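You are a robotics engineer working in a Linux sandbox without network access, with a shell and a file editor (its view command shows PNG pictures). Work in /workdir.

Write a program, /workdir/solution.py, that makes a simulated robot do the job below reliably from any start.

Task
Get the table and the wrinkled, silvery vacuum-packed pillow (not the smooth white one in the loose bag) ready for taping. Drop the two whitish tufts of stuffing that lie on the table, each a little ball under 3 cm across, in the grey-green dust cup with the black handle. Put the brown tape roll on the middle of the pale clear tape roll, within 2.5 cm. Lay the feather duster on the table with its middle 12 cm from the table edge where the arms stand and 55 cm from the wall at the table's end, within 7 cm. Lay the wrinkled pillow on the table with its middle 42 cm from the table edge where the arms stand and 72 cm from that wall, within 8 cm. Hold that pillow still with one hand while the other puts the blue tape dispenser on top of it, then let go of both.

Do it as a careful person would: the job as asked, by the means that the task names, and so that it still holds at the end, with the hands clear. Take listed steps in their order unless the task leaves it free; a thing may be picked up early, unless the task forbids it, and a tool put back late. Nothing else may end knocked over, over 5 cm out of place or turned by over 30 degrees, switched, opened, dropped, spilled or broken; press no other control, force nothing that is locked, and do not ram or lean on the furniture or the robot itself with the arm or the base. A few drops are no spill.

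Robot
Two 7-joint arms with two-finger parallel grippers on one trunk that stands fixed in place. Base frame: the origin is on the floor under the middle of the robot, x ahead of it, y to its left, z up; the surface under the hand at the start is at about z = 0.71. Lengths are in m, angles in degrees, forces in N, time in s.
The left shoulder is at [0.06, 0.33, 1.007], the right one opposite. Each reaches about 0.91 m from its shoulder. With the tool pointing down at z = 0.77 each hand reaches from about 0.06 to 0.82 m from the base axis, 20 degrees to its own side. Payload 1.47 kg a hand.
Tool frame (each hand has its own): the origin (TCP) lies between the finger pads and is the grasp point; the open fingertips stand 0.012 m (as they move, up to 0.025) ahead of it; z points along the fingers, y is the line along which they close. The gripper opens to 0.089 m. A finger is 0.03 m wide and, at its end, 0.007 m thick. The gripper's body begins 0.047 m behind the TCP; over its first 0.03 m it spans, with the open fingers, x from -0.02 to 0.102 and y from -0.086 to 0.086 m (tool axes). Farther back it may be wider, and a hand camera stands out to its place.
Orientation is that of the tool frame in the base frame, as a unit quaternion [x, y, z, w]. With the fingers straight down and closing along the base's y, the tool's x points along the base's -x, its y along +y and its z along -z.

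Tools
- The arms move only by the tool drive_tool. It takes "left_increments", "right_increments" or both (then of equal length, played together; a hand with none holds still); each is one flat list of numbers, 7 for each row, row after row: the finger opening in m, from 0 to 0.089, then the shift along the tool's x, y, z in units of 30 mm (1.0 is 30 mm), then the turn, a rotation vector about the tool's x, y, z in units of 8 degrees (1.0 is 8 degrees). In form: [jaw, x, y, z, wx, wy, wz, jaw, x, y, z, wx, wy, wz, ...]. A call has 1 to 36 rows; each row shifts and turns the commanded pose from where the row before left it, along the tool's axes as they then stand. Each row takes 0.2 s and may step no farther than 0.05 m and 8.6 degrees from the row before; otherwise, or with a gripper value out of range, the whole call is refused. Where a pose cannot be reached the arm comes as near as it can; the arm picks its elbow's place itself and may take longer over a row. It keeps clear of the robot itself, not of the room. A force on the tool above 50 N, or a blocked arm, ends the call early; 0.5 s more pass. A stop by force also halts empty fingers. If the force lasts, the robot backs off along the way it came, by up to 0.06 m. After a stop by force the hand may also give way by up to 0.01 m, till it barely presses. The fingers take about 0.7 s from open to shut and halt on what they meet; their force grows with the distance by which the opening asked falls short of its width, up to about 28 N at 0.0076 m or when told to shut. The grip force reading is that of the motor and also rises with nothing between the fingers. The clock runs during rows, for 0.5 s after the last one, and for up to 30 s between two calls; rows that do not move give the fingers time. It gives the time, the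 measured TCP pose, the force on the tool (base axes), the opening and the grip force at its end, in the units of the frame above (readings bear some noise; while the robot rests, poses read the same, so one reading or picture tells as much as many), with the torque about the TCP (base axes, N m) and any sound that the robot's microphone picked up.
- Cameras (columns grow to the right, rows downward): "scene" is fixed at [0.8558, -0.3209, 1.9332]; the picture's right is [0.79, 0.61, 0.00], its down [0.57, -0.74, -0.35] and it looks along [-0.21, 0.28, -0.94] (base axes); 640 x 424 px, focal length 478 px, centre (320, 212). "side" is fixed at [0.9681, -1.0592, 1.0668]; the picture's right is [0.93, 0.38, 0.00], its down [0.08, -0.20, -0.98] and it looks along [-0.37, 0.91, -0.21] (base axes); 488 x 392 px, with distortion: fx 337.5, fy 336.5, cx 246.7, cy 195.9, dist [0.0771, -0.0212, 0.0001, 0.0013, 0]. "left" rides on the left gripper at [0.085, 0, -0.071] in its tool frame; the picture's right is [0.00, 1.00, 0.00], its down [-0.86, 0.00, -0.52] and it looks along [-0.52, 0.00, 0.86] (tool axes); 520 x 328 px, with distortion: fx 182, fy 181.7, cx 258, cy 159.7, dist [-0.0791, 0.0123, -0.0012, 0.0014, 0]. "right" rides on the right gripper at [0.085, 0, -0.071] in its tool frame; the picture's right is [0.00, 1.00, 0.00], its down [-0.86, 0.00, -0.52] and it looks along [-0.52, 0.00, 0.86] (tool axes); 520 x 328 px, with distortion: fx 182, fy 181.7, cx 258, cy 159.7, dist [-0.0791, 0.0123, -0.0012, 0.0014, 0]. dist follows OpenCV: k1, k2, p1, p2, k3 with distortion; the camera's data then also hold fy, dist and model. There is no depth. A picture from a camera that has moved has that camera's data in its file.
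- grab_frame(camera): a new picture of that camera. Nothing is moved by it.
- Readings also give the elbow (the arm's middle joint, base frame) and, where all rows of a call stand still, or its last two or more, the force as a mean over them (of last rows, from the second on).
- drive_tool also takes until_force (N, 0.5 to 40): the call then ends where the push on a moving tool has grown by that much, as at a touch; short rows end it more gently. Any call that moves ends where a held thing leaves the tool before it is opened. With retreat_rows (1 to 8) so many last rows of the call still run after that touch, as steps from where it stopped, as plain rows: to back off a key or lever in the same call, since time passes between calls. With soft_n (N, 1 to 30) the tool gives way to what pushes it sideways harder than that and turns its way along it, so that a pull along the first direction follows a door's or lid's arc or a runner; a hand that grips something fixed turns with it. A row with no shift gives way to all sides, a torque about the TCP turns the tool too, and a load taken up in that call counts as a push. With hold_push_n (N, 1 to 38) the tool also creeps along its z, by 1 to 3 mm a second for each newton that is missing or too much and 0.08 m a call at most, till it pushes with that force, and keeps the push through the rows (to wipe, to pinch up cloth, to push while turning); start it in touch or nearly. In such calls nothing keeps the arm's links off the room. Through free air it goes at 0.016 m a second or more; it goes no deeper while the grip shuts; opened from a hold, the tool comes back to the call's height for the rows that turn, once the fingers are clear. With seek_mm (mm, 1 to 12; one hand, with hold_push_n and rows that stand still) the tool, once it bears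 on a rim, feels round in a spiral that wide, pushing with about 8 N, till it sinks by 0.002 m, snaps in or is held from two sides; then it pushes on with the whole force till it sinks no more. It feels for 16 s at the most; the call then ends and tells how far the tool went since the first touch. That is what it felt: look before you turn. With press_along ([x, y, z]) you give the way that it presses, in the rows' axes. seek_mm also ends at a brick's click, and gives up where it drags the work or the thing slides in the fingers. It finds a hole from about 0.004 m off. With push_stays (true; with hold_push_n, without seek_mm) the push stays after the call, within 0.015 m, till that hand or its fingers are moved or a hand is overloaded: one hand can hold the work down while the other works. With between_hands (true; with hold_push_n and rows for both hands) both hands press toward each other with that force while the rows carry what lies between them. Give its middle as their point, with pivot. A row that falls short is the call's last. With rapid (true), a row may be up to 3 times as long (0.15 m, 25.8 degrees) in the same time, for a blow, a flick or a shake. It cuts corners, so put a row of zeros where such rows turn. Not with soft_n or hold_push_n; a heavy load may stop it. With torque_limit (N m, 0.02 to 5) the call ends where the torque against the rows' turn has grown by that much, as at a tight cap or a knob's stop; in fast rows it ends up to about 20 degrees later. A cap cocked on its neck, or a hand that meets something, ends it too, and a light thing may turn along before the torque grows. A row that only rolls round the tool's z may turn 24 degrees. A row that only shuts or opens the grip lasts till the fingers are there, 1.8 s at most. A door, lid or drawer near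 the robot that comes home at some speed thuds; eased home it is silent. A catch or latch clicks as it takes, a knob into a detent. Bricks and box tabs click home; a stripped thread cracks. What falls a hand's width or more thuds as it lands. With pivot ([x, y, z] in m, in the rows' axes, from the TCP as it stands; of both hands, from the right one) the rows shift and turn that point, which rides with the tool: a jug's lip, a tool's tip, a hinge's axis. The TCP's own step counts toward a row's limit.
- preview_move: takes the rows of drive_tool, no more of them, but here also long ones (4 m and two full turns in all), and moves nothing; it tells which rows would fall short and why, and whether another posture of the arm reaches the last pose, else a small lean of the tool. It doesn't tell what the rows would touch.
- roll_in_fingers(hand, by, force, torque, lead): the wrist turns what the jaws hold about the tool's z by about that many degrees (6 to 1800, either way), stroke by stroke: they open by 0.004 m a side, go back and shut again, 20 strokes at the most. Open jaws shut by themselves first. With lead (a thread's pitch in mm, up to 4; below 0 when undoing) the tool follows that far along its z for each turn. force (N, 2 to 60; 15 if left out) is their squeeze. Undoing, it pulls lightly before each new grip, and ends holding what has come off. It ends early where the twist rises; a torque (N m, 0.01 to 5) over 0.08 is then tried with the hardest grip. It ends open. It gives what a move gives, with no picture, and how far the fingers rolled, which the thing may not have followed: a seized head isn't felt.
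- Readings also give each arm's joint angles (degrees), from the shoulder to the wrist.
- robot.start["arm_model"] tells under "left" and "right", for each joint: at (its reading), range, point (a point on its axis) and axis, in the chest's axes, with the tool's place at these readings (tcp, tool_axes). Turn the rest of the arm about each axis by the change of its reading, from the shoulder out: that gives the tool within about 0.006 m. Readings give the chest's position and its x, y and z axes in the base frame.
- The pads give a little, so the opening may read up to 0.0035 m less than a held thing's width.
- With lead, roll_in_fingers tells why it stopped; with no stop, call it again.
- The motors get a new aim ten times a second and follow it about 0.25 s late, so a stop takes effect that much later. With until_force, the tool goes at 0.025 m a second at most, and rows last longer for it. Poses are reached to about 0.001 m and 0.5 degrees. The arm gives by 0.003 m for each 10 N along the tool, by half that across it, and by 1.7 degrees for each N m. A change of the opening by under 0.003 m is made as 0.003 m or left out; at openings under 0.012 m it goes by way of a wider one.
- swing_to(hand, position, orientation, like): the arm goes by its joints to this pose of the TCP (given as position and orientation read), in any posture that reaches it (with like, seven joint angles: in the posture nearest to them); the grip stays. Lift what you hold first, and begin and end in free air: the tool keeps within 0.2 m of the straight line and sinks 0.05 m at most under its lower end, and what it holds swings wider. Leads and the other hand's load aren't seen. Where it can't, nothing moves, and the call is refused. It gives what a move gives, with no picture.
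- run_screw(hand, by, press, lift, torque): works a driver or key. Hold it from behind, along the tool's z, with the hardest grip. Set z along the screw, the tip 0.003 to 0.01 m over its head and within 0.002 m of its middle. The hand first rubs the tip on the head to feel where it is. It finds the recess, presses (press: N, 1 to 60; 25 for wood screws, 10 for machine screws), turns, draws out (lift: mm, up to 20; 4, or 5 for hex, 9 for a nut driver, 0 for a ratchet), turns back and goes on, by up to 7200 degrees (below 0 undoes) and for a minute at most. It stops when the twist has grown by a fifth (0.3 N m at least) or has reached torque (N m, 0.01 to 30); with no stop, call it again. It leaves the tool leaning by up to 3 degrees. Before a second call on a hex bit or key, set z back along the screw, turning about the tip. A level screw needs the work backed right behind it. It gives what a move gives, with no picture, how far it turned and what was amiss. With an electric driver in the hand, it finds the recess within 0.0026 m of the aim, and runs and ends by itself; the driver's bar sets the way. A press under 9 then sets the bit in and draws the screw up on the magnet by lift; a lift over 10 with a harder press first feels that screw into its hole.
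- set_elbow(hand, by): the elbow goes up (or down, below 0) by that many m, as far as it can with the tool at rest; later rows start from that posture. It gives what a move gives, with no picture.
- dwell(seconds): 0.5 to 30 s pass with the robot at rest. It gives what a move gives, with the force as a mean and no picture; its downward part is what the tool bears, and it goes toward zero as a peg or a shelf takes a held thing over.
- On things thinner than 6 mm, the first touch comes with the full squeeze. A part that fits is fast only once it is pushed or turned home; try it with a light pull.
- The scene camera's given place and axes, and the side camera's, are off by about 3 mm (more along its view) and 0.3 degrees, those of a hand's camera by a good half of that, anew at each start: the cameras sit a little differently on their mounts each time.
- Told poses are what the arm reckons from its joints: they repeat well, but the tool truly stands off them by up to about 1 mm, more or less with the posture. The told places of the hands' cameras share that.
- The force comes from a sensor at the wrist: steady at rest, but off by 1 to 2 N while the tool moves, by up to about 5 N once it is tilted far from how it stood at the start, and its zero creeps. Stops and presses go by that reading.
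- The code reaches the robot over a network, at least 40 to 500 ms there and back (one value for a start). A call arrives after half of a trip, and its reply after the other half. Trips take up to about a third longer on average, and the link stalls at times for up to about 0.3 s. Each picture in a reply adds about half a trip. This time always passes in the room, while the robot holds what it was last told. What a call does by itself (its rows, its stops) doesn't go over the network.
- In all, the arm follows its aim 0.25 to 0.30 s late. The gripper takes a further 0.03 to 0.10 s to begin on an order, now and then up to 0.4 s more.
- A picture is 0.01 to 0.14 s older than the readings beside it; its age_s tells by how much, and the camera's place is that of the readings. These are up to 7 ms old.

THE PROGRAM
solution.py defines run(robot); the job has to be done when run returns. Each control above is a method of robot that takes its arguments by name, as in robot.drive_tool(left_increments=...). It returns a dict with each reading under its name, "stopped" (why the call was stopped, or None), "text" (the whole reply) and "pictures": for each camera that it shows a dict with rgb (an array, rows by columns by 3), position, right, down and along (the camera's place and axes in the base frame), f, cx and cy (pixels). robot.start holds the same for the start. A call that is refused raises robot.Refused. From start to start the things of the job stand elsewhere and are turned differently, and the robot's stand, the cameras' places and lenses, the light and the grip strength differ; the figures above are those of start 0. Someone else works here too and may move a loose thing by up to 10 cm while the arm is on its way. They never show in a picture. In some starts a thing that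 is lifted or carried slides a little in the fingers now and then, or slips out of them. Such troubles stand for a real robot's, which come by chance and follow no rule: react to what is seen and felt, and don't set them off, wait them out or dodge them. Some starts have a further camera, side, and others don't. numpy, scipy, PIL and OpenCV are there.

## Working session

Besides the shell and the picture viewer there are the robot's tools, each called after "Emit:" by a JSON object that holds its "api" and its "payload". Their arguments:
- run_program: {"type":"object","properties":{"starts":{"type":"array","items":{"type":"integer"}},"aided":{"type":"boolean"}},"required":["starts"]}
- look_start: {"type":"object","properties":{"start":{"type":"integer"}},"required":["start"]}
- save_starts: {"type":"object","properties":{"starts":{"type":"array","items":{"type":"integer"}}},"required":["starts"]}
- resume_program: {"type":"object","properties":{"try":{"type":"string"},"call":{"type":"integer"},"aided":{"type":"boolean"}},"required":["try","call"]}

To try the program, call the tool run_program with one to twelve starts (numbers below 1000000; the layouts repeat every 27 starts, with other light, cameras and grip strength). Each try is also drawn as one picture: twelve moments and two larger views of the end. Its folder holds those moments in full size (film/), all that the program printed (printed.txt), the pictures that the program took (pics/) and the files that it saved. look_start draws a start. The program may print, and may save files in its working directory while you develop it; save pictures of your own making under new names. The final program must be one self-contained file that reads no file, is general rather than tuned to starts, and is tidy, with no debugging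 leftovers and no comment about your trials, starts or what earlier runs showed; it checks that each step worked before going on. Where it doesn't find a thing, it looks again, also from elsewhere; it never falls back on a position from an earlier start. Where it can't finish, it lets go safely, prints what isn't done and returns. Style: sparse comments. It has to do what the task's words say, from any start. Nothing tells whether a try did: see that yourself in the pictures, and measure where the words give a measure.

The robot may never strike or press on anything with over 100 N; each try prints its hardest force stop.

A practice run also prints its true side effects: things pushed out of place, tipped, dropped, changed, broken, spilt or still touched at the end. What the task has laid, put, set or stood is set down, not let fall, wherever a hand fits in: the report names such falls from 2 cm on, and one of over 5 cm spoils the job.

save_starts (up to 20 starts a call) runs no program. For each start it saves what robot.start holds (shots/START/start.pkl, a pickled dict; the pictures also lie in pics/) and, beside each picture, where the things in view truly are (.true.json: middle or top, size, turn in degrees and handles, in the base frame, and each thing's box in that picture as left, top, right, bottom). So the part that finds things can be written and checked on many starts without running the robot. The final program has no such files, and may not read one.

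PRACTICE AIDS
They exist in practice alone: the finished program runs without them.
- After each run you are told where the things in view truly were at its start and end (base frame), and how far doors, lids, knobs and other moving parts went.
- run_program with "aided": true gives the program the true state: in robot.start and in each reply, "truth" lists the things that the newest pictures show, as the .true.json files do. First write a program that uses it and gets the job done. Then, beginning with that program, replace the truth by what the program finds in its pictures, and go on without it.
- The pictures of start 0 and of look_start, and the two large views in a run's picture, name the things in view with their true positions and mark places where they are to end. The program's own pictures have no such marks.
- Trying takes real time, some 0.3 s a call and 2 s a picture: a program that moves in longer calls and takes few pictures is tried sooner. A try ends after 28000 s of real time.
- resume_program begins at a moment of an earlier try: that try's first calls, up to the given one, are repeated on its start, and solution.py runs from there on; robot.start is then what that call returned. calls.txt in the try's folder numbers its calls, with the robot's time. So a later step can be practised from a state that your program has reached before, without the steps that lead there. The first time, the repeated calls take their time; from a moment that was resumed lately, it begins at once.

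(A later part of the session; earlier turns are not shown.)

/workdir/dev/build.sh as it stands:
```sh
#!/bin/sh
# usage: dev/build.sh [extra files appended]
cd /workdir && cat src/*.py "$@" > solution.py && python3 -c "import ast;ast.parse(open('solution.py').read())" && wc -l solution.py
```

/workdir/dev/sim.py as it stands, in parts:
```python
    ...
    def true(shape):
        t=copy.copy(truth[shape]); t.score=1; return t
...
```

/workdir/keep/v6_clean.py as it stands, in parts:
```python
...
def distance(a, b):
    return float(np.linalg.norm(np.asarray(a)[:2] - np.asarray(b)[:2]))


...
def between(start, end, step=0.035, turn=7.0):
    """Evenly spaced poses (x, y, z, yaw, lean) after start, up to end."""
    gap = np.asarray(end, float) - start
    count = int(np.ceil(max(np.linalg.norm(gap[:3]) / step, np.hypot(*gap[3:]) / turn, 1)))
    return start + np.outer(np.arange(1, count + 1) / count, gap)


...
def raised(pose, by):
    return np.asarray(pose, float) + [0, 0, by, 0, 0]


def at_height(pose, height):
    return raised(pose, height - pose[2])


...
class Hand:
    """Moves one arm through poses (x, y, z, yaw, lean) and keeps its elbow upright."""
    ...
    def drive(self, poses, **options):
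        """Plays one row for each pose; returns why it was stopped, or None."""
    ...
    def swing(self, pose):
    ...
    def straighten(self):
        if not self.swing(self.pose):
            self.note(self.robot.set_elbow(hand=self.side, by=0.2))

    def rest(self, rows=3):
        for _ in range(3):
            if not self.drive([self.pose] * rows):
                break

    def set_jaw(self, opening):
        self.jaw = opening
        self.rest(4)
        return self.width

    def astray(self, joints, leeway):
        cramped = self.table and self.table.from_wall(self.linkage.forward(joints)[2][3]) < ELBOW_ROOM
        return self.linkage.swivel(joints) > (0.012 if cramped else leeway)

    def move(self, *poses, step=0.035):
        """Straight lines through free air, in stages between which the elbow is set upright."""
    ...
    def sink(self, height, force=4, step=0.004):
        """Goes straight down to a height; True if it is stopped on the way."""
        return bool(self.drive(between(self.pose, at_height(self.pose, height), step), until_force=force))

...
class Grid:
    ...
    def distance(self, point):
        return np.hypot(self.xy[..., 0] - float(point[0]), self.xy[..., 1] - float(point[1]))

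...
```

View /workdir/runs/042_start98/film.png

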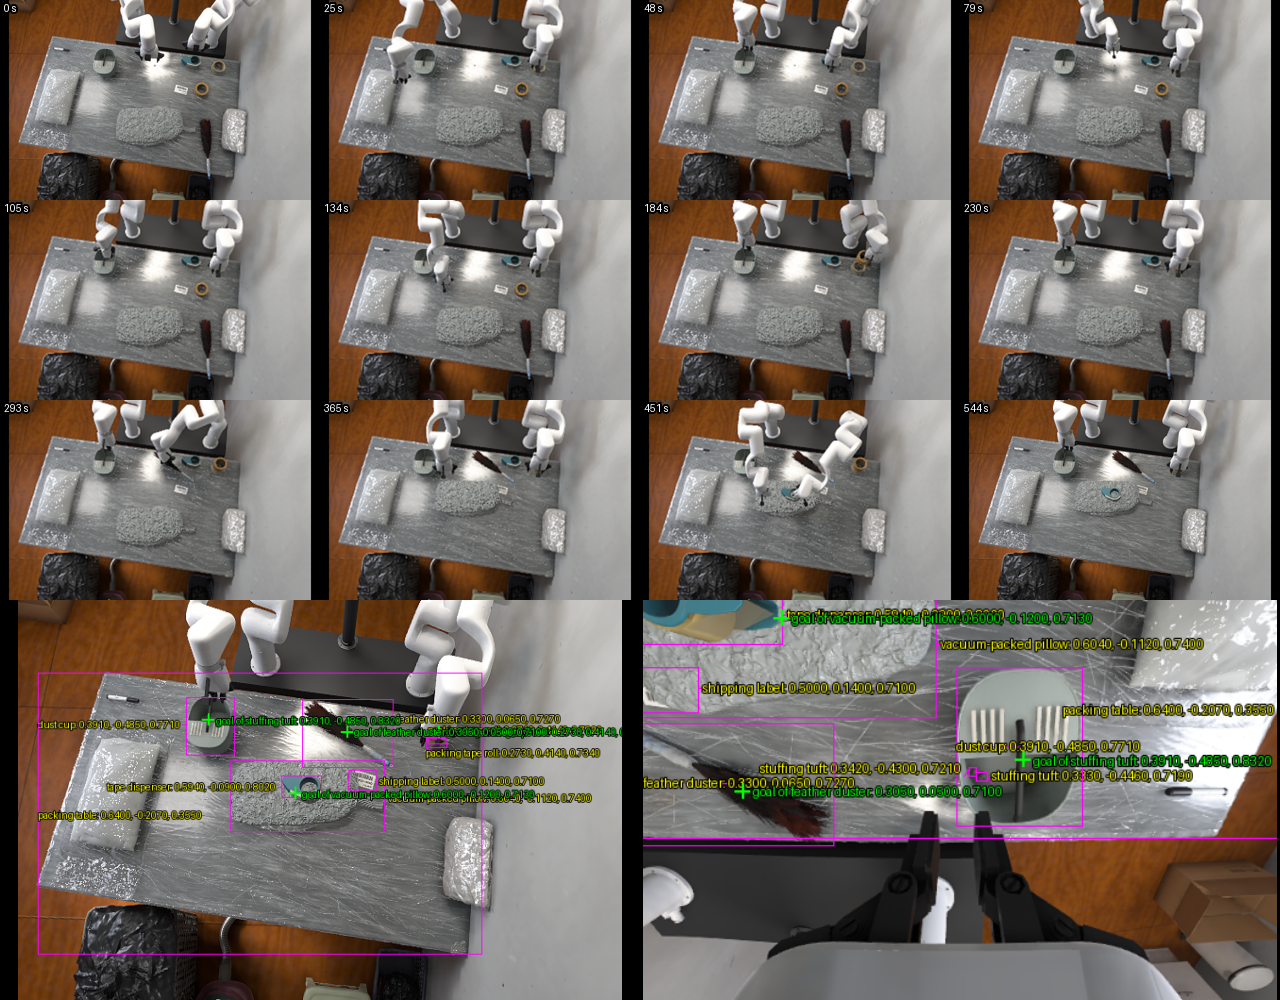

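```bash
cd /workdir && ls dev; cat > solution.py <<'E'
def run(robot):
    s = robot.start
    print({k: s[k] for k in ('stopped', 'time', 'right_position', 'right_force', 'right_gripper_width')})
E
awk 'NR>=118 && NR<=336' runs/042_start98/calls.txt | awk '{printf "%s:%.1f%s ", $1,$2-p,substr($4,1,1); p=$2} END {print ""}'; python3 - <<'E'
import json,glob
import numpy as np
calls=[l.split() for l in open('runs/042_start98/calls.txt') if 'grab' in l]
fs=[f for f in sorted(glob.glob('/workdir/runs/042_start98/pics/*.json')) if 'true' not in f and '/000_' not in f]
o=[]
for c,f in zip(calls,fs):
    d=json.load(open(f)); r=d['right']
    if int(c[0])>100: o.append(f"{c[0]}@{float(c[1]):.0f}{f.split('_')[-1][0]}{np.round(d['position'],2).tolist()}{round(np.degrees(np.arctan2(r[0],-r[1])))}")
print(' '.join(o))
E
```

```text
build.sh
clutter.npy
dig.sh
e1.py
e2.py
e3.py
e4.py
e5.py
e6.py
e7.py
e7m.py
explib.py
load.py
montage.py
pic.py
show.py
sim.py
slip.py
sub.py
survey_exp.py
t_a.py
t_disp.py
t_fing.py
t_gain.py
t_ortho.py
t_perview.py
t_plan.py
t_reg.py
t_rolls.py
t_shapes.py
t_stereo.py
t_table.py
t_tuft.py
t_tuft2.py
t_tuftclose.py
t_tuftcrop.py
t_tuftprof.py
t_tuftvar.py
t_tuftview.py
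t_warm.py
trace.py
vis.py
118:199.3d 119:1.1s 120:1.3d 121:1.0s 122:0.9d 123:0.2g 124:1.1s 125:1.3d 126:0.1g 127:1.5d 128:0.1g 129:5.4d 130:0.1g 131:1.6d 132:1.3d 133:1.2d 134:1.3d 135:1.3d 136:1.4d 137:0.9d 138:1.2d 139:1.3d 140:1.5d 141:3.8d 142:2.0d 143:1.0s 144:0.9d 145:0.1g 146:1.7s 147:5.4d 148:0.1g 149:3.8d 150:2.1s 151:0.9d 152:3.3d 153:0.1g 154:1.9d 155:0.1g 156:2.4d 157:0.2g 158:1.4d 159:0.2g 160:4.4d 161:3.7d 162:0.2g 163:1.3d 164:4.7d 165:2.6d 166:1.4d 167:3.5d 168:1.6s 169:5.1d 170:0.1g 171:2.0d 172:5.1d 173:1.3d 174:2.6d 175:1.3d 176:1.1d 177:1.3d 178:1.9d 179:1.9d 180:2.2d 181:0.1g 182:1.6d 183:0.2g 184:3.2d 185:1.3s 186:1.5d 187:1.3s 188:0.9d 189:1.1s 190:1.5d 191:0.2g 192:1.8d 193:1.9d 194:1.2s 195:1.7d 196:1.2s 197:1.4d 198:0.2g 199:2.6d 200:1.1s 201:1.5d 202:1.3s 203:1.1d 204:4.8d 205:1.8d 206:2.0d 207:1.4d 208:2.6d 209:1.3d 210:1.3d 211:1.3d 212:1.3d 213:1.3d 214:1.3d 215:4.5d 216:1.5d 217:2.0d 218:0.2g 219:1.7d 220:0.1g 221:2.3d 222:0.2g 223:1.8d 224:0.1g 225:3.2d 226:0.9d 227:2.0d 228:1.3d 229:2.7d 230:1.3d 231:1.3d 232:1.3d 233:1.3d 234:1.3d 235:1.3d 236:1.3d 237:1.3d 238:1.3d 239:1.4d 240:1.9d 241:2.9d 242:0.1g 243:2.9d 244:1.1s 245:1.1d 246:0.1g 247:1.4s 248:2.1d 249:1.3s 250:1.3d 251:1.1s 252:1.7d 253:1.2s 254:1.7d 255:0.1g 256:1.7s 257:1.5d 258:1.1s 259:1.5d 260:1.1s 261:1.3d 262:0.2g 263:1.7s 264:1.0d 265:5.5d 266:2.5d 267:1.3d 268:0.1g 269:6.2d 270:0.9d 271:1.3d 272:1.3d 273:2.6d 274:1.3d 275:1.9d 276:2.1d 277:2.6d 278:1.9d 279:1.3d 280:1.1d 281:3.7d 282:1.8d 283:0.1g 284:3.0d 285:0.2g 286:5.0d 287:1.0s 288:1.5d 289:1.2s 290:0.9d 291:0.1g 292:1.2s 293:1.4d 294:1.0s 295:1.4d 296:1.0s 297:1.4d 298:0.1g 299:1.3s 300:1.5d 301:1.1s 302:2.1d 303:1.1s 304:1.4d 305:1.1s 306:1.8d 307:1.1s 308:1.1d 309:0.1g 310:2.3d 311:0.1g 312:4.4d 313:2.1s 314:1.3d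 315:2.3d 316:0.1g 317:1.7d 318:0.1g 319:2.3d 320:0.2g 321:1.4s 322:1.7d 323:0.1g 324:3.3d 325:1.2s 326:1.1d 327:1.3s 328:3.1d 329:0.1g 330:1.5s 331:2.1d 332:0.2g 333:1.7s 334:1.0d 335:1.7d 336:3.9d 
101@169l[0.57, 0.34, 0.89]0 109@184l[0.32, 0.45, 0.9]-15 123@204l[0.3, 0.43, 1.03]22 126@206l[0.39, 0.46, 1.03]22 128@208l[0.29, 0.43, 1.03]22 130@213l[0.91, 0.39, 0.91]9 145@234l[0.29, 0.43, 1.03]22 148@241l[0.92, 0.39, 0.92]9 153@252r[0.82, -0.2, 1.06]10 155@254r[0.89, -0.18, 1.08]10 157@256r[0.8, 0.04, 1.09]26 159@258r[0.75, 0.06, 1.08]29 162@266l[0.91, 0.39, 0.92]9 170@286l[0.32, 0.04, 0.94]60 181@307l[0.35, 0.06, 1.03]15 183@309l[0.42, -0.01, 1.03]15 191@320r[0.41, -0.49, 1.03]-25 198@329l[0.35, 0.08, 1.03]16 218@366r[0.59, -0.25, 1.06]9 220@367r[0.71, -0.23, 1.06]9 222@370r[0.66, 0.04, 1.06]32 224@372r[0.54, 0.01, 1.06]36 242@400l[0.32, 0.31, 0.9]32 246@405l[0.29, 0.43, 1.03]22 255@417l[0.36, 0.12, 1.03]22 262@425l[0.32, 0.31, 0.9]33 268@438l[0.32, 0.31, 0.82]33 283@468l[0.63, -0.08, 1.03]22 285@471l[0.7, -0.16, 1.03]-38 291@480l[0.29, 0.41, 1.03]-38 298@488l[0.39, 0.46, 1.03]23 309@502l[0.35, 0.07, 1.03]15 311@504l[0.42, -0.0, 1.03]15 316@514r[0.59, -0.25, 1.06]9 318@516r[0.71, -0.24, 1.06]8 320@519r[0.67, 0.03, 1.06]30 323@522r[0.55, 0.01, 1.06]35 329@532l[0.61, -0.1, 1.03]-38 332@536l[0.69, -0.16, 1.03]-38
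```

Emit:
{"api": "resume_program", "payload": {"try": "042_start89", "call": 85, "aided": true}}

```text
start 89: the program ran to its end; ended at 141 s after 0 calls; force stops 1, the hardest at 50 N; side effects: fluff is still touched; picture: runs/043_start89/film.png
truly, at the start (base frame, m): stuffing tuft middle [0.553, -0.302, 0.715], turned 171.0 degrees; dust cup middle [0.381, -0.443, 0.771], turned -60.0 degrees; stuffing tuft middle [0.519, -0.258, 0.715], turned -145.0 degrees; packing tape roll middle [0.519, 0.531, 0.734], turned -133.0 degrees; packing tape roll middle [0.263, 0.422, 0.734], turned -1.0 degrees; feather duster middle [0.93, 0.386, 0.727], turned -170.0 degrees; packing table back strip top [0.315, -0.25, 0.71], turned 90.0 degrees; vacuum-packed pillow middle [0.82, -0.059, 0.74]; packing table middle [0.64, -0.207, 0.355], turned 90.0 degrees; tape dispenser middle [0.468, 0.368, 0.74], turned -49.0 degrees; packing tape roll middle [0.445, 0.345, 0.74], turned to 0.0 degrees (shut 0.0, open 360.0); tape brake middle [0.416, 0.372, 0.74], turned to -0.0 degrees (shut 0.0, open 2.0); shipping label middle [0.5, 0.14, 0.71], turned -98.0 degrees
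truly, at the end (base frame, m): stuffing tuft middle [0.337, -0.421, 0.719], turned 160.0 degrees; dust cup middle [0.381, -0.443, 0.771], turned -60.0 degrees; stuffing tuft middle [0.516, -0.259, 0.718], turned -155.0 degrees; packing tape roll middle [0.519, 0.531, 0.734], turned -133.0 degrees; packing tape roll middle [0.263, 0.422, 0.734], turned -1.0 degrees; feather duster middle [0.93, 0.386, 0.727], turned -170.0 degrees; packing table back strip top [0.315, -0.25, 0.71], turned 90.0 degrees; vacuum-packed pillow middle [0.82, -0.059, 0.74]; packing table middle [0.64, -0.207, 0.355], turned 90.0 degrees; tape dispenser middle [0.468, 0.368, 0.74], turned -49.0 degrees; packing tape roll middle [0.445, 0.345, 0.74], turned to 0.0 degrees (shut 0.0, open 360.0); tape brake middle [0.416, 0.372, 0.74], turned to -0.0 degrees (shut 0.0, open 2.0); shipping label middle [0.5, 0.14, 0.71], turned -98.0 degrees
truly, parts that move: packing tape roll turns from 0 (shut) to 360 (open) degrees: 0 at the start, 0 to 0 on the way, 0 at the end; tape brake turns from 0 (shut) to 2 (open) degrees: -0 at the start, -0 to -0 on the way, -0 at the end
{'stopped': 'stopped in row 3 (right hand): the force on the tool passed its limit at 50 N (the readings are from after the stop); the commanded pose is now the measured one', 'time': 140.6, 'right_position': [0.5219, -0.2585, 0.7344], 'right_force': [-0.1, -0.1, 0.0], 'right_gripper_width': 0.0054}
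```

Emit:
{"api": "resume_program", "payload": {"try": "042_start87", "call": 57, "aided": true}}

```text
start 87: the program ran to its end; ended at 102 s after 0 calls; force stops 1, the hardest at 50 N; side effects: fluff is still touched; picture: runs/044_start87/film.png
truly, at the start (base frame, m): stuffing tuft middle [0.398, -0.189, 0.715], turned 12.0 degrees; dust cup middle [0.387, -0.386, 0.771], turned -37.0 degrees; stuffing tuft middle [0.592, -0.496, 0.715], turned 31.0 degrees; packing tape roll middle [0.543, 0.536, 0.734], turned 154.0 degrees; packing tape roll middle [0.332, 0.554, 0.734], turned 34.0 degrees; feather duster middle [0.93, 0.486, 0.727], turned -170.0 degrees; packing table back strip top [0.315, -0.15, 0.71], turned 90.0 degrees; vacuum-packed pillow middle [0.82, 0.041, 0.74]; packing table middle [0.64, -0.107, 0.355], turned 90.0 degrees; tape dispenser middle [0.393, 0.305, 0.74], turned 20.0 degrees; tape brake middle [0.371, 0.258, 0.74], turned to -0.0 degrees (shut 0.0, open 2.0); packing tape roll middle [0.406, 0.275, 0.74], turned to 0.0 degrees (shut 0.0, open 360.0); shipping label middle [0.5, 0.24, 0.71], turned -98.0 degrees
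truly, at the end (base frame, m): stuffing tuft middle [0.398, -0.189, 0.715], turned 12.0 degrees; dust cup middle [0.387, -0.386, 0.771], turned -37.0 degrees; stuffing tuft middle [0.592, -0.495, 0.717], turned 17.0 degrees; packing tape roll middle [0.543, 0.536, 0.734], turned 154.0 degrees; packing tape roll middle [0.332, 0.554, 0.734], turned 34.0 degrees; feather duster middle [0.93, 0.486, 0.727], turned -170.0 degrees; packing table back strip top [0.315, -0.15, 0.71], turned 90.0 degrees; vacuum-packed pillow middle [0.82, 0.041, 0.74]; packing table middle [0.64, -0.107, 0.355], turned 90.0 degrees; tape dispenser middle [0.393, 0.305, 0.74], turned 20.0 degrees; pillow middle [0.704, -0.696, 0.752]; clear packing bag middle [0.771, -0.7, 0.738]; packing tape roll middle [0.406, 0.275, 0.74], turned to 0.0 degrees (shut 0.0, open 360.0); tape brake middle [0.371, 0.258, 0.74], turned to -0.0 degrees (shut 0.0, open 2.0); shipping label middle [0.5, 0.24, 0.71], turned -98.0 degrees
truly, parts that move: tape brake turns from 0 (shut) to 2 (open) degrees: -0 at the start, -0 to -0 on the way, -0 at the end; packing tape roll turns from 0 (shut) to 360 (open) degrees: 0 at the start, 0 to 0 on the way, 0 at the end
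{'stopped': 'stopped in row 2 (right hand): the force on the tool passed its limit at 50 N (the readings are from after the stop); the commanded pose is now the measured one', 'time': 102.2, 'right_position': [0.5942, -0.4927, 0.7386], 'right_force': [1.1, 0.7, 4.8], 'right_gripper_width': 0.0056}
```

```bash
cd /workdir && cp keep/v6_clean.py solution.py
```

```text
(no output)
```

```bash
cd /workdir
cat > solution.py <<'E'
def run(robot):
    s = robot.start
    print(s['text'][:900])
E
cat > dev/e8.py <<'E'

def run(robot):
    import collections
    R = dict(robot.start); h = Hand(robot, 'right', R); rng = np.random.default_rng(1)
    log = open('log.txt', 'w'); stats = collections.defaultdict(collections.Counter)
    def tufts():
        T = robot.grab_frame(camera='right')['truth']
        return [np.array(t['centre']) for t in T if t['name'] == 'stuffing tuft']
    h.jaw = .05
    h.swing(np.array([.5, -.25, .96, 0, 10]))
    t = max(tufts(), key=lambda t: t[0]); home = t[:2].copy()
    h.move(np.array([*home, .9, 0, 0]))
    def shut(w, **o):
        h.jaw = w
        return h.drive([h.pose] * 4, **o) or ''
    for k in range(VARIANTS_N * len(VARIANTS)):
        v = VARIANTS[k % len(VARIANTS)]
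        pose = np.array([*(t[:2] + rng.normal(0, .0015, 2)), .737, rng.uniform(-30, 30), 0])
        if h.astray(h.joints, .025): h.straighten()
        h.jaw = .05
        h.drive(np.r_[between(h.pose, at_height(pose, .765)), between(at_height(pose, .765), pose, .012)])
        h.set_jaw(.028); h.sink(.732, 1.5, .001); z = h.pose[2]; s = ''; w1 = f1 = 0
        if v == 'A': s = shut(0.)
        if v == 'B': s = shut(0., hold_push_n=1.5)
        if v[0] == 'E':
            s = shut(.012); w1, f1 = h.width, h.upward_force
            h.drive([raised(h.pose, float(v[1:]) / 1000)])
            s += shut(0.)
        f = h.upward_force
        h.jaw = 0.; h.rest(2); h.drive(between(h.pose, np.r_[home + rng.normal(0, .003, 2), .755, h.pose[3:]], .008))
        w = h.width
        stats[v]['n'] += 1; stats[v]['stop'] += 'passed its limit' in s; stats[v]['miss'] += w < .003
        print(v, f't{t[2]:.3f} z{z:.4f} w1 {w1:.4f} f1 {f1:.1f} f{f:.1f} w{w:.4f}', s[:70], file=log, flush=True)
        h.set_jaw(.05)
        T = [np.array(q['centre']) for q in R.get('truth', []) if q['name'] == 'stuffing tuft']
        if k % 15 == 0 or not T or min(distance(q, t) for q in T) == 0: T = tufts()
        t = min(T, key=lambda q: distance(q, home))
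        if distance(t, home) > .05: print('lost', k); break
    h.move(raised(h.pose, .1))
    print({v: dict(c) for v, c in stats.items()})
VARIANTS, VARIANTS_N = ['A', 'B', 'E2.5'], 30
E
python3 -c "
import json
for s in (26,10,9,11):
  print([ (t['centre'],t.get('size')) for t in json.load(open(f'shots/{s}/pics/000_scene.true.json'))['things'] if 'tuft' in t['name']])"
```

```text
[([0.669, -0.358, 0.715], [0.02, 0.019, 0.014]), ([0.461, -0.238, 0.715], [0.02, 0.015, 0.013])]
[([0.319, -0.093, 0.715], [0.02, 0.019, 0.014]), ([0.652, -0.362, 0.715], [0.02, 0.015, 0.013])]
[([0.469, -0.136, 0.715], [0.02, 0.019, 0.014]), ([0.569, -0.413, 0.715], [0.02, 0.015, 0.013])]
[([0.349, -0.139, 0.715], [0.02, 0.019, 0.014]), ([0.725, -0.428, 0.715], [0.02, 0.015, 0.013])]
```

Emit:
{"api": "resume_program", "payload": {"try": "042_start98", "call": 133, "aided": true}}

```text
start 98: the program ran to its end; ended at 218 s after 0 calls; force stops 0; side effects: none; picture: runs/045_start98/film.png
truly, at the start (base frame, m): stuffing tuft middle [0.325, -0.101, 0.715], turned 2.0 degrees; dust cup middle [0.391, -0.485, 0.771], turned -86.0 degrees; stuffing tuft middle [0.519, -0.308, 0.715], turned -121.0 degrees; packing tape roll middle [0.484, 0.297, 0.734], turned 66.0 degrees; packing tape roll middle [0.273, 0.414, 0.734], turned 7.0 degrees; feather duster middle [0.93, 0.386, 0.727], turned -170.0 degrees; packing table back strip top [0.315, -0.25, 0.71], turned 90.0 degrees; vacuum-packed pillow middle [0.82, -0.059, 0.74]; packing table middle [0.64, -0.207, 0.355], turned 90.0 degrees; tape dispenser middle [0.257, 0.185, 0.74], turned -180.0 degrees; tape brake middle [0.294, 0.221, 0.74], turned to -0.0 degrees (shut 0.0, open 2.0); packing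 tape roll middle [0.255, 0.217, 0.74], turned to 0.0 degrees (shut 0.0, open 360.0); shipping label middle [0.5, 0.14, 0.71], turned -98.0 degrees
truly, at the end (base frame, m): stuffing tuft middle [0.333, -0.446, 0.719], turned -119.0 degrees; dust cup middle [0.391, -0.485, 0.771], turned -86.0 degrees; stuffing tuft middle [0.342, -0.43, 0.721], turned 148.0 degrees; packing tape roll middle [0.271, 0.414, 0.782], turned 52.0 degrees; packing tape roll middle [0.273, 0.414, 0.734], turned 7.0 degrees; feather duster middle [0.93, 0.386, 0.727], turned -170.0 degrees; packing table back strip top [0.315, -0.25, 0.71], turned 90.0 degrees; vacuum-packed pillow middle [0.82, -0.059, 0.74]; packing table middle [0.64, -0.207, 0.355], turned 90.0 degrees; tape dispenser middle [0.257, 0.185, 0.74], turned -180.0 degrees; bag bundle middle [0.769, 0.548, 0.78]; shipping label middle [0.5, 0.14, 0.71], turned -98.0 degrees
truly, parts that move: tape brake turns from 0 (shut) to 2 (open) degrees: -0 at the start, -0 to -0 on the way, -0 at the end; packing tape roll turns from 0 (shut) to 360 (open) degrees: 0 at the start, 0 to 0 on the way, 0 at the end
time: 217.5
left_position: [0.8627, 0.3761, 0.8188]
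left_orientation: [0.982, 0.077, 0.174, -0.012]
left_force: [-0.7, -0.1, 0.2]
left_wrist_torque: [0.01, -0.09, 0.0]
left_gripper_width: 0.0853
left_grip_force: 0.3
left_joint angles: [-3.7, 75.8, 3.5, 27.6, -6.1, 56.7, 8.0]
left_elbow: [0.356, 0.3459, 1.0281]
left hand out of reach, approached as far as the arm can: row 2 (row 2: the arm is stretched; short by 0.008 m and 0.0 degrees)
right_position: [0.3799, -0.4, 1.0299]
right_orientation: [0.996, -0.001, 0.086, -0.001]
right_force: [0.3, 0.0, -1.0]
right_wrist_torque: [0.0, 0.01, 0.01]
right_gripper_width: 0.0
right_grip_force: 22.4
right_joint angles: [-11.0, -38.1, -2.3, 142.3, 1.0, 66.2, -13.2]
right_elbow: [-0.0769, -0.305, 1.2701]
left joints allow a turn about the tool's z of: [190.0, -170.0]
chest position: [-0.0, -0.0, 1.0071]
chest axes: [[1.0, 0.0, 0.0], [0.0, 1.0, 0.0], [0
```

```bash
cd /workdir && dev/build.sh dev/e8.py
```

```text
1692 solution.py
```

Emit:
{"api": "run_program", "payload": {"starts": [26,10,5,25], "aided": true}}

```text
start 26: the program ran to its end; ended at 1328 s after 700 calls; force stops 3, the hardest at 50 N; side effects: none; picture: runs/046_start26/film.png
truly, at the start (base frame, m): stuffing tuft middle [0.669, -0.358, 0.715], turned -126.0 degrees; dust cup middle [0.361, -0.414, 0.771], turned -144.0 degrees; stuffing tuft middle [0.461, -0.238, 0.715], turned -83.0 degrees; packing tape roll middle [0.597, 0.359, 0.734], turned 6.0 degrees; packing tape roll middle [0.337, 0.444, 0.734], turned 106.0 degrees; feather duster middle [0.93, 0.386, 0.727], turned -170.0 degrees; packing table back strip top [0.315, -0.25, 0.71], turned 90.0 degrees; vacuum-packed pillow middle [0.82, -0.059, 0.74]; packing table middle [0.64, -0.207, 0.355], turned 90.0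 degrees; tape dispenser middle [0.381, 0.121, 0.74], turned 124.0 degrees; packing tape roll middle [0.407, 0.141, 0.74], turned to 0.0 degrees (shut 0.0, open 360.0); tape brake middle [0.432, 0.111, 0.74], turned to -0.0 degrees (shut 0.0, open 2.0)
truly, at the end (base frame, m): stuffing tuft middle [0.682, -0.359, 0.716], turned 33.0 degrees; dust cup middle [0.361, -0.414, 0.771], turned -144.0 degrees; stuffing tuft middle [0.461, -0.238, 0.715], turned -83.0 degrees; packing tape roll middle [0.597, 0.359, 0.734], turned 6.0 degrees; packing tape roll middle [0.337, 0.444, 0.734], turned 106.0 degrees; feather duster middle [0.93, 0.386, 0.727], turned -170.0 degrees; packing table back strip top [0.315, -0.25, 0.71], turned 90.0 degrees; vacuum-packed pillow middle [0.82, -0.059, 0.74]; packing table middle [0.64, -0.207, 0.355], turned 90.0 degrees; tape dispenser middle [0.381, 0.121, 0.74], turned 124.0 degrees; packing tape roll middle [0.407, 0.141, 0.74], turned to 0.0 degrees (shut 0.0, open 360.0); tape brake middle [0.432, 0.111, 0.74], turned to -0.0 degrees (shut 0.0, open 2.0)
truly, parts that move: packing tape roll turns from 0 (shut) to 360 (open) degrees: 0 at the start, 0 to 0 on the way, 0 at the end; tape brake turns from 0 (shut) to 2 (open) degrees: -0 at the start, -0 to -0 on the way, -0 at the end
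{'A': {'n': 30, 'stop': 1, 'miss': 0}, 'B': {'n': 30, 'stop': 1, 'miss': 0}, 'E2.5': {'n': 30, 'stop': 1, 'miss': 0}}

start 10: the program ran to its end; ended at 1241 s after 700 calls; force stops 0; side effects: none; picture: runs/046_start10/film.png
truly, at the start (base frame, m): stuffing tuft middle [0.319, -0.093, 0.715], turned -174.0 degrees; dust cup middle [0.351, -0.453, 0.771], turned 30.0 degrees; stuffing tuft middle [0.652, -0.362, 0.715], turned -14.0 degrees; packing tape roll middle [0.512, 0.288, 0.734], turned 72.0 degrees; packing tape roll middle [0.31, 0.46, 0.734], turned 75.0 degrees; feather duster middle [0.93, 0.386, 0.727], turned -170.0 degrees; packing table back strip top [0.315, -0.25, 0.71], turned 90.0 degrees; vacuum-packed pillow middle [0.82, -0.059, 0.74]; packing table middle [0.64, -0.207, 0.355], turned 90.0 degrees; tape dispenser middle [0.363, 0.18, 0.74], turned 92.0 degrees; packing tape roll middle [0.395, 0.183, 0.74], turned to 0.0 degrees (shut 0.0, open 360.0); tape brake middle [0.4, 0.144, 0.74], turned to -0.0 degrees (shut 0.0, open 2.0); shipping label middle [0.5, 0.14, 0.71], turned -98.0 degrees
truly, at the end (base frame, m): stuffing tuft middle [0.319, -0.093, 0.715], turned -174.0 degrees; dust cup middle [0.351, -0.453, 0.771], turned 30.0 degrees; stuffing tuft middle [0.66, -0.356, 0.716], turned 6.0 degrees; packing tape roll middle [0.512, 0.288, 0.734], turned 72.0 degrees; packing tape roll middle [0.31, 0.46, 0.734], turned 75.0 degrees; feather duster middle [0.93, 0.386, 0.727], turned -170.0 degrees; packing table back strip top [0.315, -0.25, 0.71], turned 90.0 degrees; vacuum-packed pillow middle [0.82, -0.059, 0.74]; packing table middle [0.64, -0.207, 0.355], turned 90.0 degrees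; tape dispenser middle [0.363, 0.18, 0.74], turned 92.0 degrees; packing tape roll middle [0.395, 0.183, 0.74], turned to 0.0 degrees (shut 0.0, open 360.0); tape brake middle [0.4, 0.144, 0.74], turned to -0.0 degrees (shut 0.0, open 2.0)
truly, parts that move: packing tape roll turns from 0 (shut) to 360 (open) degrees: 0 at the start, 0 to 0 on the way, 0 at the end; tape brake turns from 0 (shut) to 2 (open) degrees: -0 at the start, -0 to -0 on the way, -0 at the end
{'A': {'n': 30, 'stop': 0, 'miss': 0}, 'B': {'n': 30, 'stop': 0, 'miss': 0}, 'E2.5': {'n': 30, 'stop': 0, 'miss': 0}}

start 5: the program ran to its end; ended at 1293 s after 700 calls; force stops 1, the hardest at 50 N; side effects: none; picture: runs/046_start5/film.png
truly, at the start (base frame, m): stuffing tuft middle [0.345, -0.026, 0.715], turned 54.0 degrees; dust cup middle [0.434, -0.403, 0.771], turned -13.0 degrees; stuffing tuft middle [0.639, -0.333, 0.715], turned 62.0 degrees; packing tape roll middle [0.461, 0.531, 0.734], turned -140.0 degrees; packing tape roll middle [0.309, 0.375, 0.734], turned -86.0 degrees; feather duster middle [0.93, 0.386, 0.727], turned -170.0 degrees; packing table back strip top [0.315, -0.25, 0.71], turned 90.0 degrees; vacuum-packed pillow middle [0.82, -0.059, 0.74]; packing table middle [0.64, -0.207, 0.355], turned 90.0 degrees; tape dispenser middle [0.619, 0.163, 0.74], turned -46.0 degrees; tape brake middle [0.567, 0.164, 0.74], turned to -0.0 degrees (shut 0.0, open 2.0); shipping label middle [0.5, 0.14, 0.71], turned -98.0 degrees
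truly, at the end (base frame, m): stuffing tuft middle [0.345, -0.026, 0.715], turned 54.0 degrees; dust cup middle [0.434, -0.403, 0.771], turned -13.0 degrees; stuffing tuft middle [0.636, -0.327, 0.715], turned 174.0 degrees; packing tape roll middle [0.461, 0.531, 0.734], turned -140.0 degrees; packing tape roll middle [0.309, 0.375, 0.734], turned -86.0 degrees; feather duster middle [0.93, 0.386, 0.727], turned -170.0 degrees; packing table back strip top [0.315, -0.25, 0.71], turned 90.0 degrees; vacuum-packed pillow middle [0.82, -0.059, 0.74]; packing table middle [0.64, -0.207, 0.355], turned 90.0 degrees; tape dispenser middle [0.619, 0.163, 0.74], turned -46.0 degrees; tape brake middle [0.567, 0.164, 0.74], turned to -0.0 degrees (shut 0.0, open 2.0); shipping label middle [0.5, 0.14, 0.71], turned -98.0 degrees
truly, parts that move: tape brake turns from 0 (shut) to 2 (open) degrees: -0 at the start, -0 to -0 on the way, -0 at the end
{'A': {'n': 30, 'stop': 1, 'miss': 0}, 'B': {'n': 30, 'stop': 0, 'miss': 0}, 'E2.5': {'n': 30, 'stop': 0, 'miss': 0}}

start 25: the program ran to its end; ended at 1121 s after 700 calls; force stops 2, the hardest at 50 N; side effects: none; picture: runs/046_start25/film.png
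truly, at the start (base frame, m): stuffing tuft middle [0.298, -0.156, 0.715], turned 180.0 degrees; dust cup middle [0.377, -0.324, 0.771], turned 62.0 degrees; stuffing tuft middle [0.618, -0.315, 0.715], turned -118.0 degrees; packing tape roll middle [0.62, 0.417, 0.734], turned 11.0 degrees; packing tape roll middle [0.299, 0.559, 0.734], turned 159.0 degrees; feather duster middle [0.93, 0.486, 0.727], turned -170.0 degrees; packing table back strip top [0.315, -0.15, 0.71], turned 90.0 degrees; vacuum-packed pillow middle [0.82, 0.041, 0.74]; packing table middle [0.64, -0.107, 0.355], turned 90.0 degrees; tape dispenser middle [0.328, 0.379, 0.74], turned -105.0 degrees; packing tape roll middle [0.296, 0.385, 0.74], turned to 0.0 degrees (shut 0.0, open 360.0); tape brake middle [0.302, 0.424, 0.74], turned to -0.0 degrees (shut 0.0, open 2.0); shipping label middle [0.5, 0.24, 0.71], turned -98.0 degrees
truly, at the end (base frame, m): stuffing tuft middle [0.298, -0.156, 0.715], turned 180.0 degrees; dust cup middle [0.377, -0.324, 0.771], turned 62.0 degrees; stuffing tuft middle [0.62, -0.308, 0.715], turned 24.0 degrees; packing tape roll middle [0.62, 0.417, 0.734], turned 11.0 degrees; packing tape roll middle [0.299, 0.559, 0.734], turned 159.0 degrees; feather duster middle [0.93, 0.486, 0.727], turned -170.0 degrees; packing table back strip top [0.315, -0.15, 0.71], turned 90.0 degrees; vacuum-packed pillow middle [0.82, 0.041, 0.74]; packing table middle [0.64, -0.107, 0.355], turned 90.0 degrees; tape dispenser middle [0.328, 0.379, 0.74], turned -105.0 degrees; pillow middle [0.704, -0.696, 0.752]; packing tape roll middle [0.296, 0.385, 0.74], turned to 0.0 degrees (shut 0.0, open 360.0); tape brake middle [0.302, 0.424, 0.74], turned to -0.0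 degrees (shut 0.0, open 2.0); clear packing bag middle [0.771, -0.7, 0.738]; shipping label middle [0.5, 0.24, 0.71], turned -98.0 degrees
truly, parts that move: packing tape roll turns from 0 (shut) to 360 (open) degrees: 0 at the start, 0 to 0 on the way, 0 at the end; tape brake turns from 0 (shut) to 2 (open) degrees: -0 at the start, -0 to -0 on the way, -0 at the end
{'A': {'n': 30, 'stop': 1, 'miss': 0}, 'B': {'n': 30, 'stop': 1, 'miss': 0}, 'E2.5': {'n': 30, 'stop': 0, 'miss': 0}}
```

```bash
cd /workdir && cp keep/v6_clean.py solution.py; ls runs | tail -5
```

```text
045_start98
046_start10
046_start25
046_start26
046_start5
```

```bash
cd /workdir && cp keep/v6_clean.py solution.py && cat src/*.py | cmp - solution.py && echo "clean v6 in place"
grep -nE "truth|open\(|pickle|json|import os|sleep" solution.py; grep -n "#" solution.py | cut -c1-140; python3 -m pyflakes solution.py 2>&1 | head -5
```

```text
clean v6 in place
13:ELBOW_ROOM = 0.2  # from the wall, for the forearm's housing and a hook that sticks out there
14:LEEWAY = 0.1  # how far someone may have moved a thing since it was last seen
383:# Each channel is scaled so that a clear step in it is about 1.
630:            # A side wall that faces the camera hides the outline there.
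776:        # A glint, unlike a tuft, has a bright halo.
779:        # Against the lamp's glare a tuft does not stand out, so such views have no say there.
972:        # This part of the hub is away from the brake lever and the blade.
979:        # A steep lean reaches far, but leaves few ways to set the duster down near the robot.
1102:        # The other rolls have pale parts too.
1222:            # Only fingertips that touch the table get below a tuft's middle.
1372:            # Seen from right above, a tuft is clear of the lamps' reflections.
1377:                # The cup may have been moved in front of it.
1396:            # The open half of the cup is split by its handle.
1413:        # From here on, a tuft that slips falls into the cup.
1569:            # Drawn by a point ahead of its middle, the pillow follows without turning.
python3.13: No module named pyflakes
```

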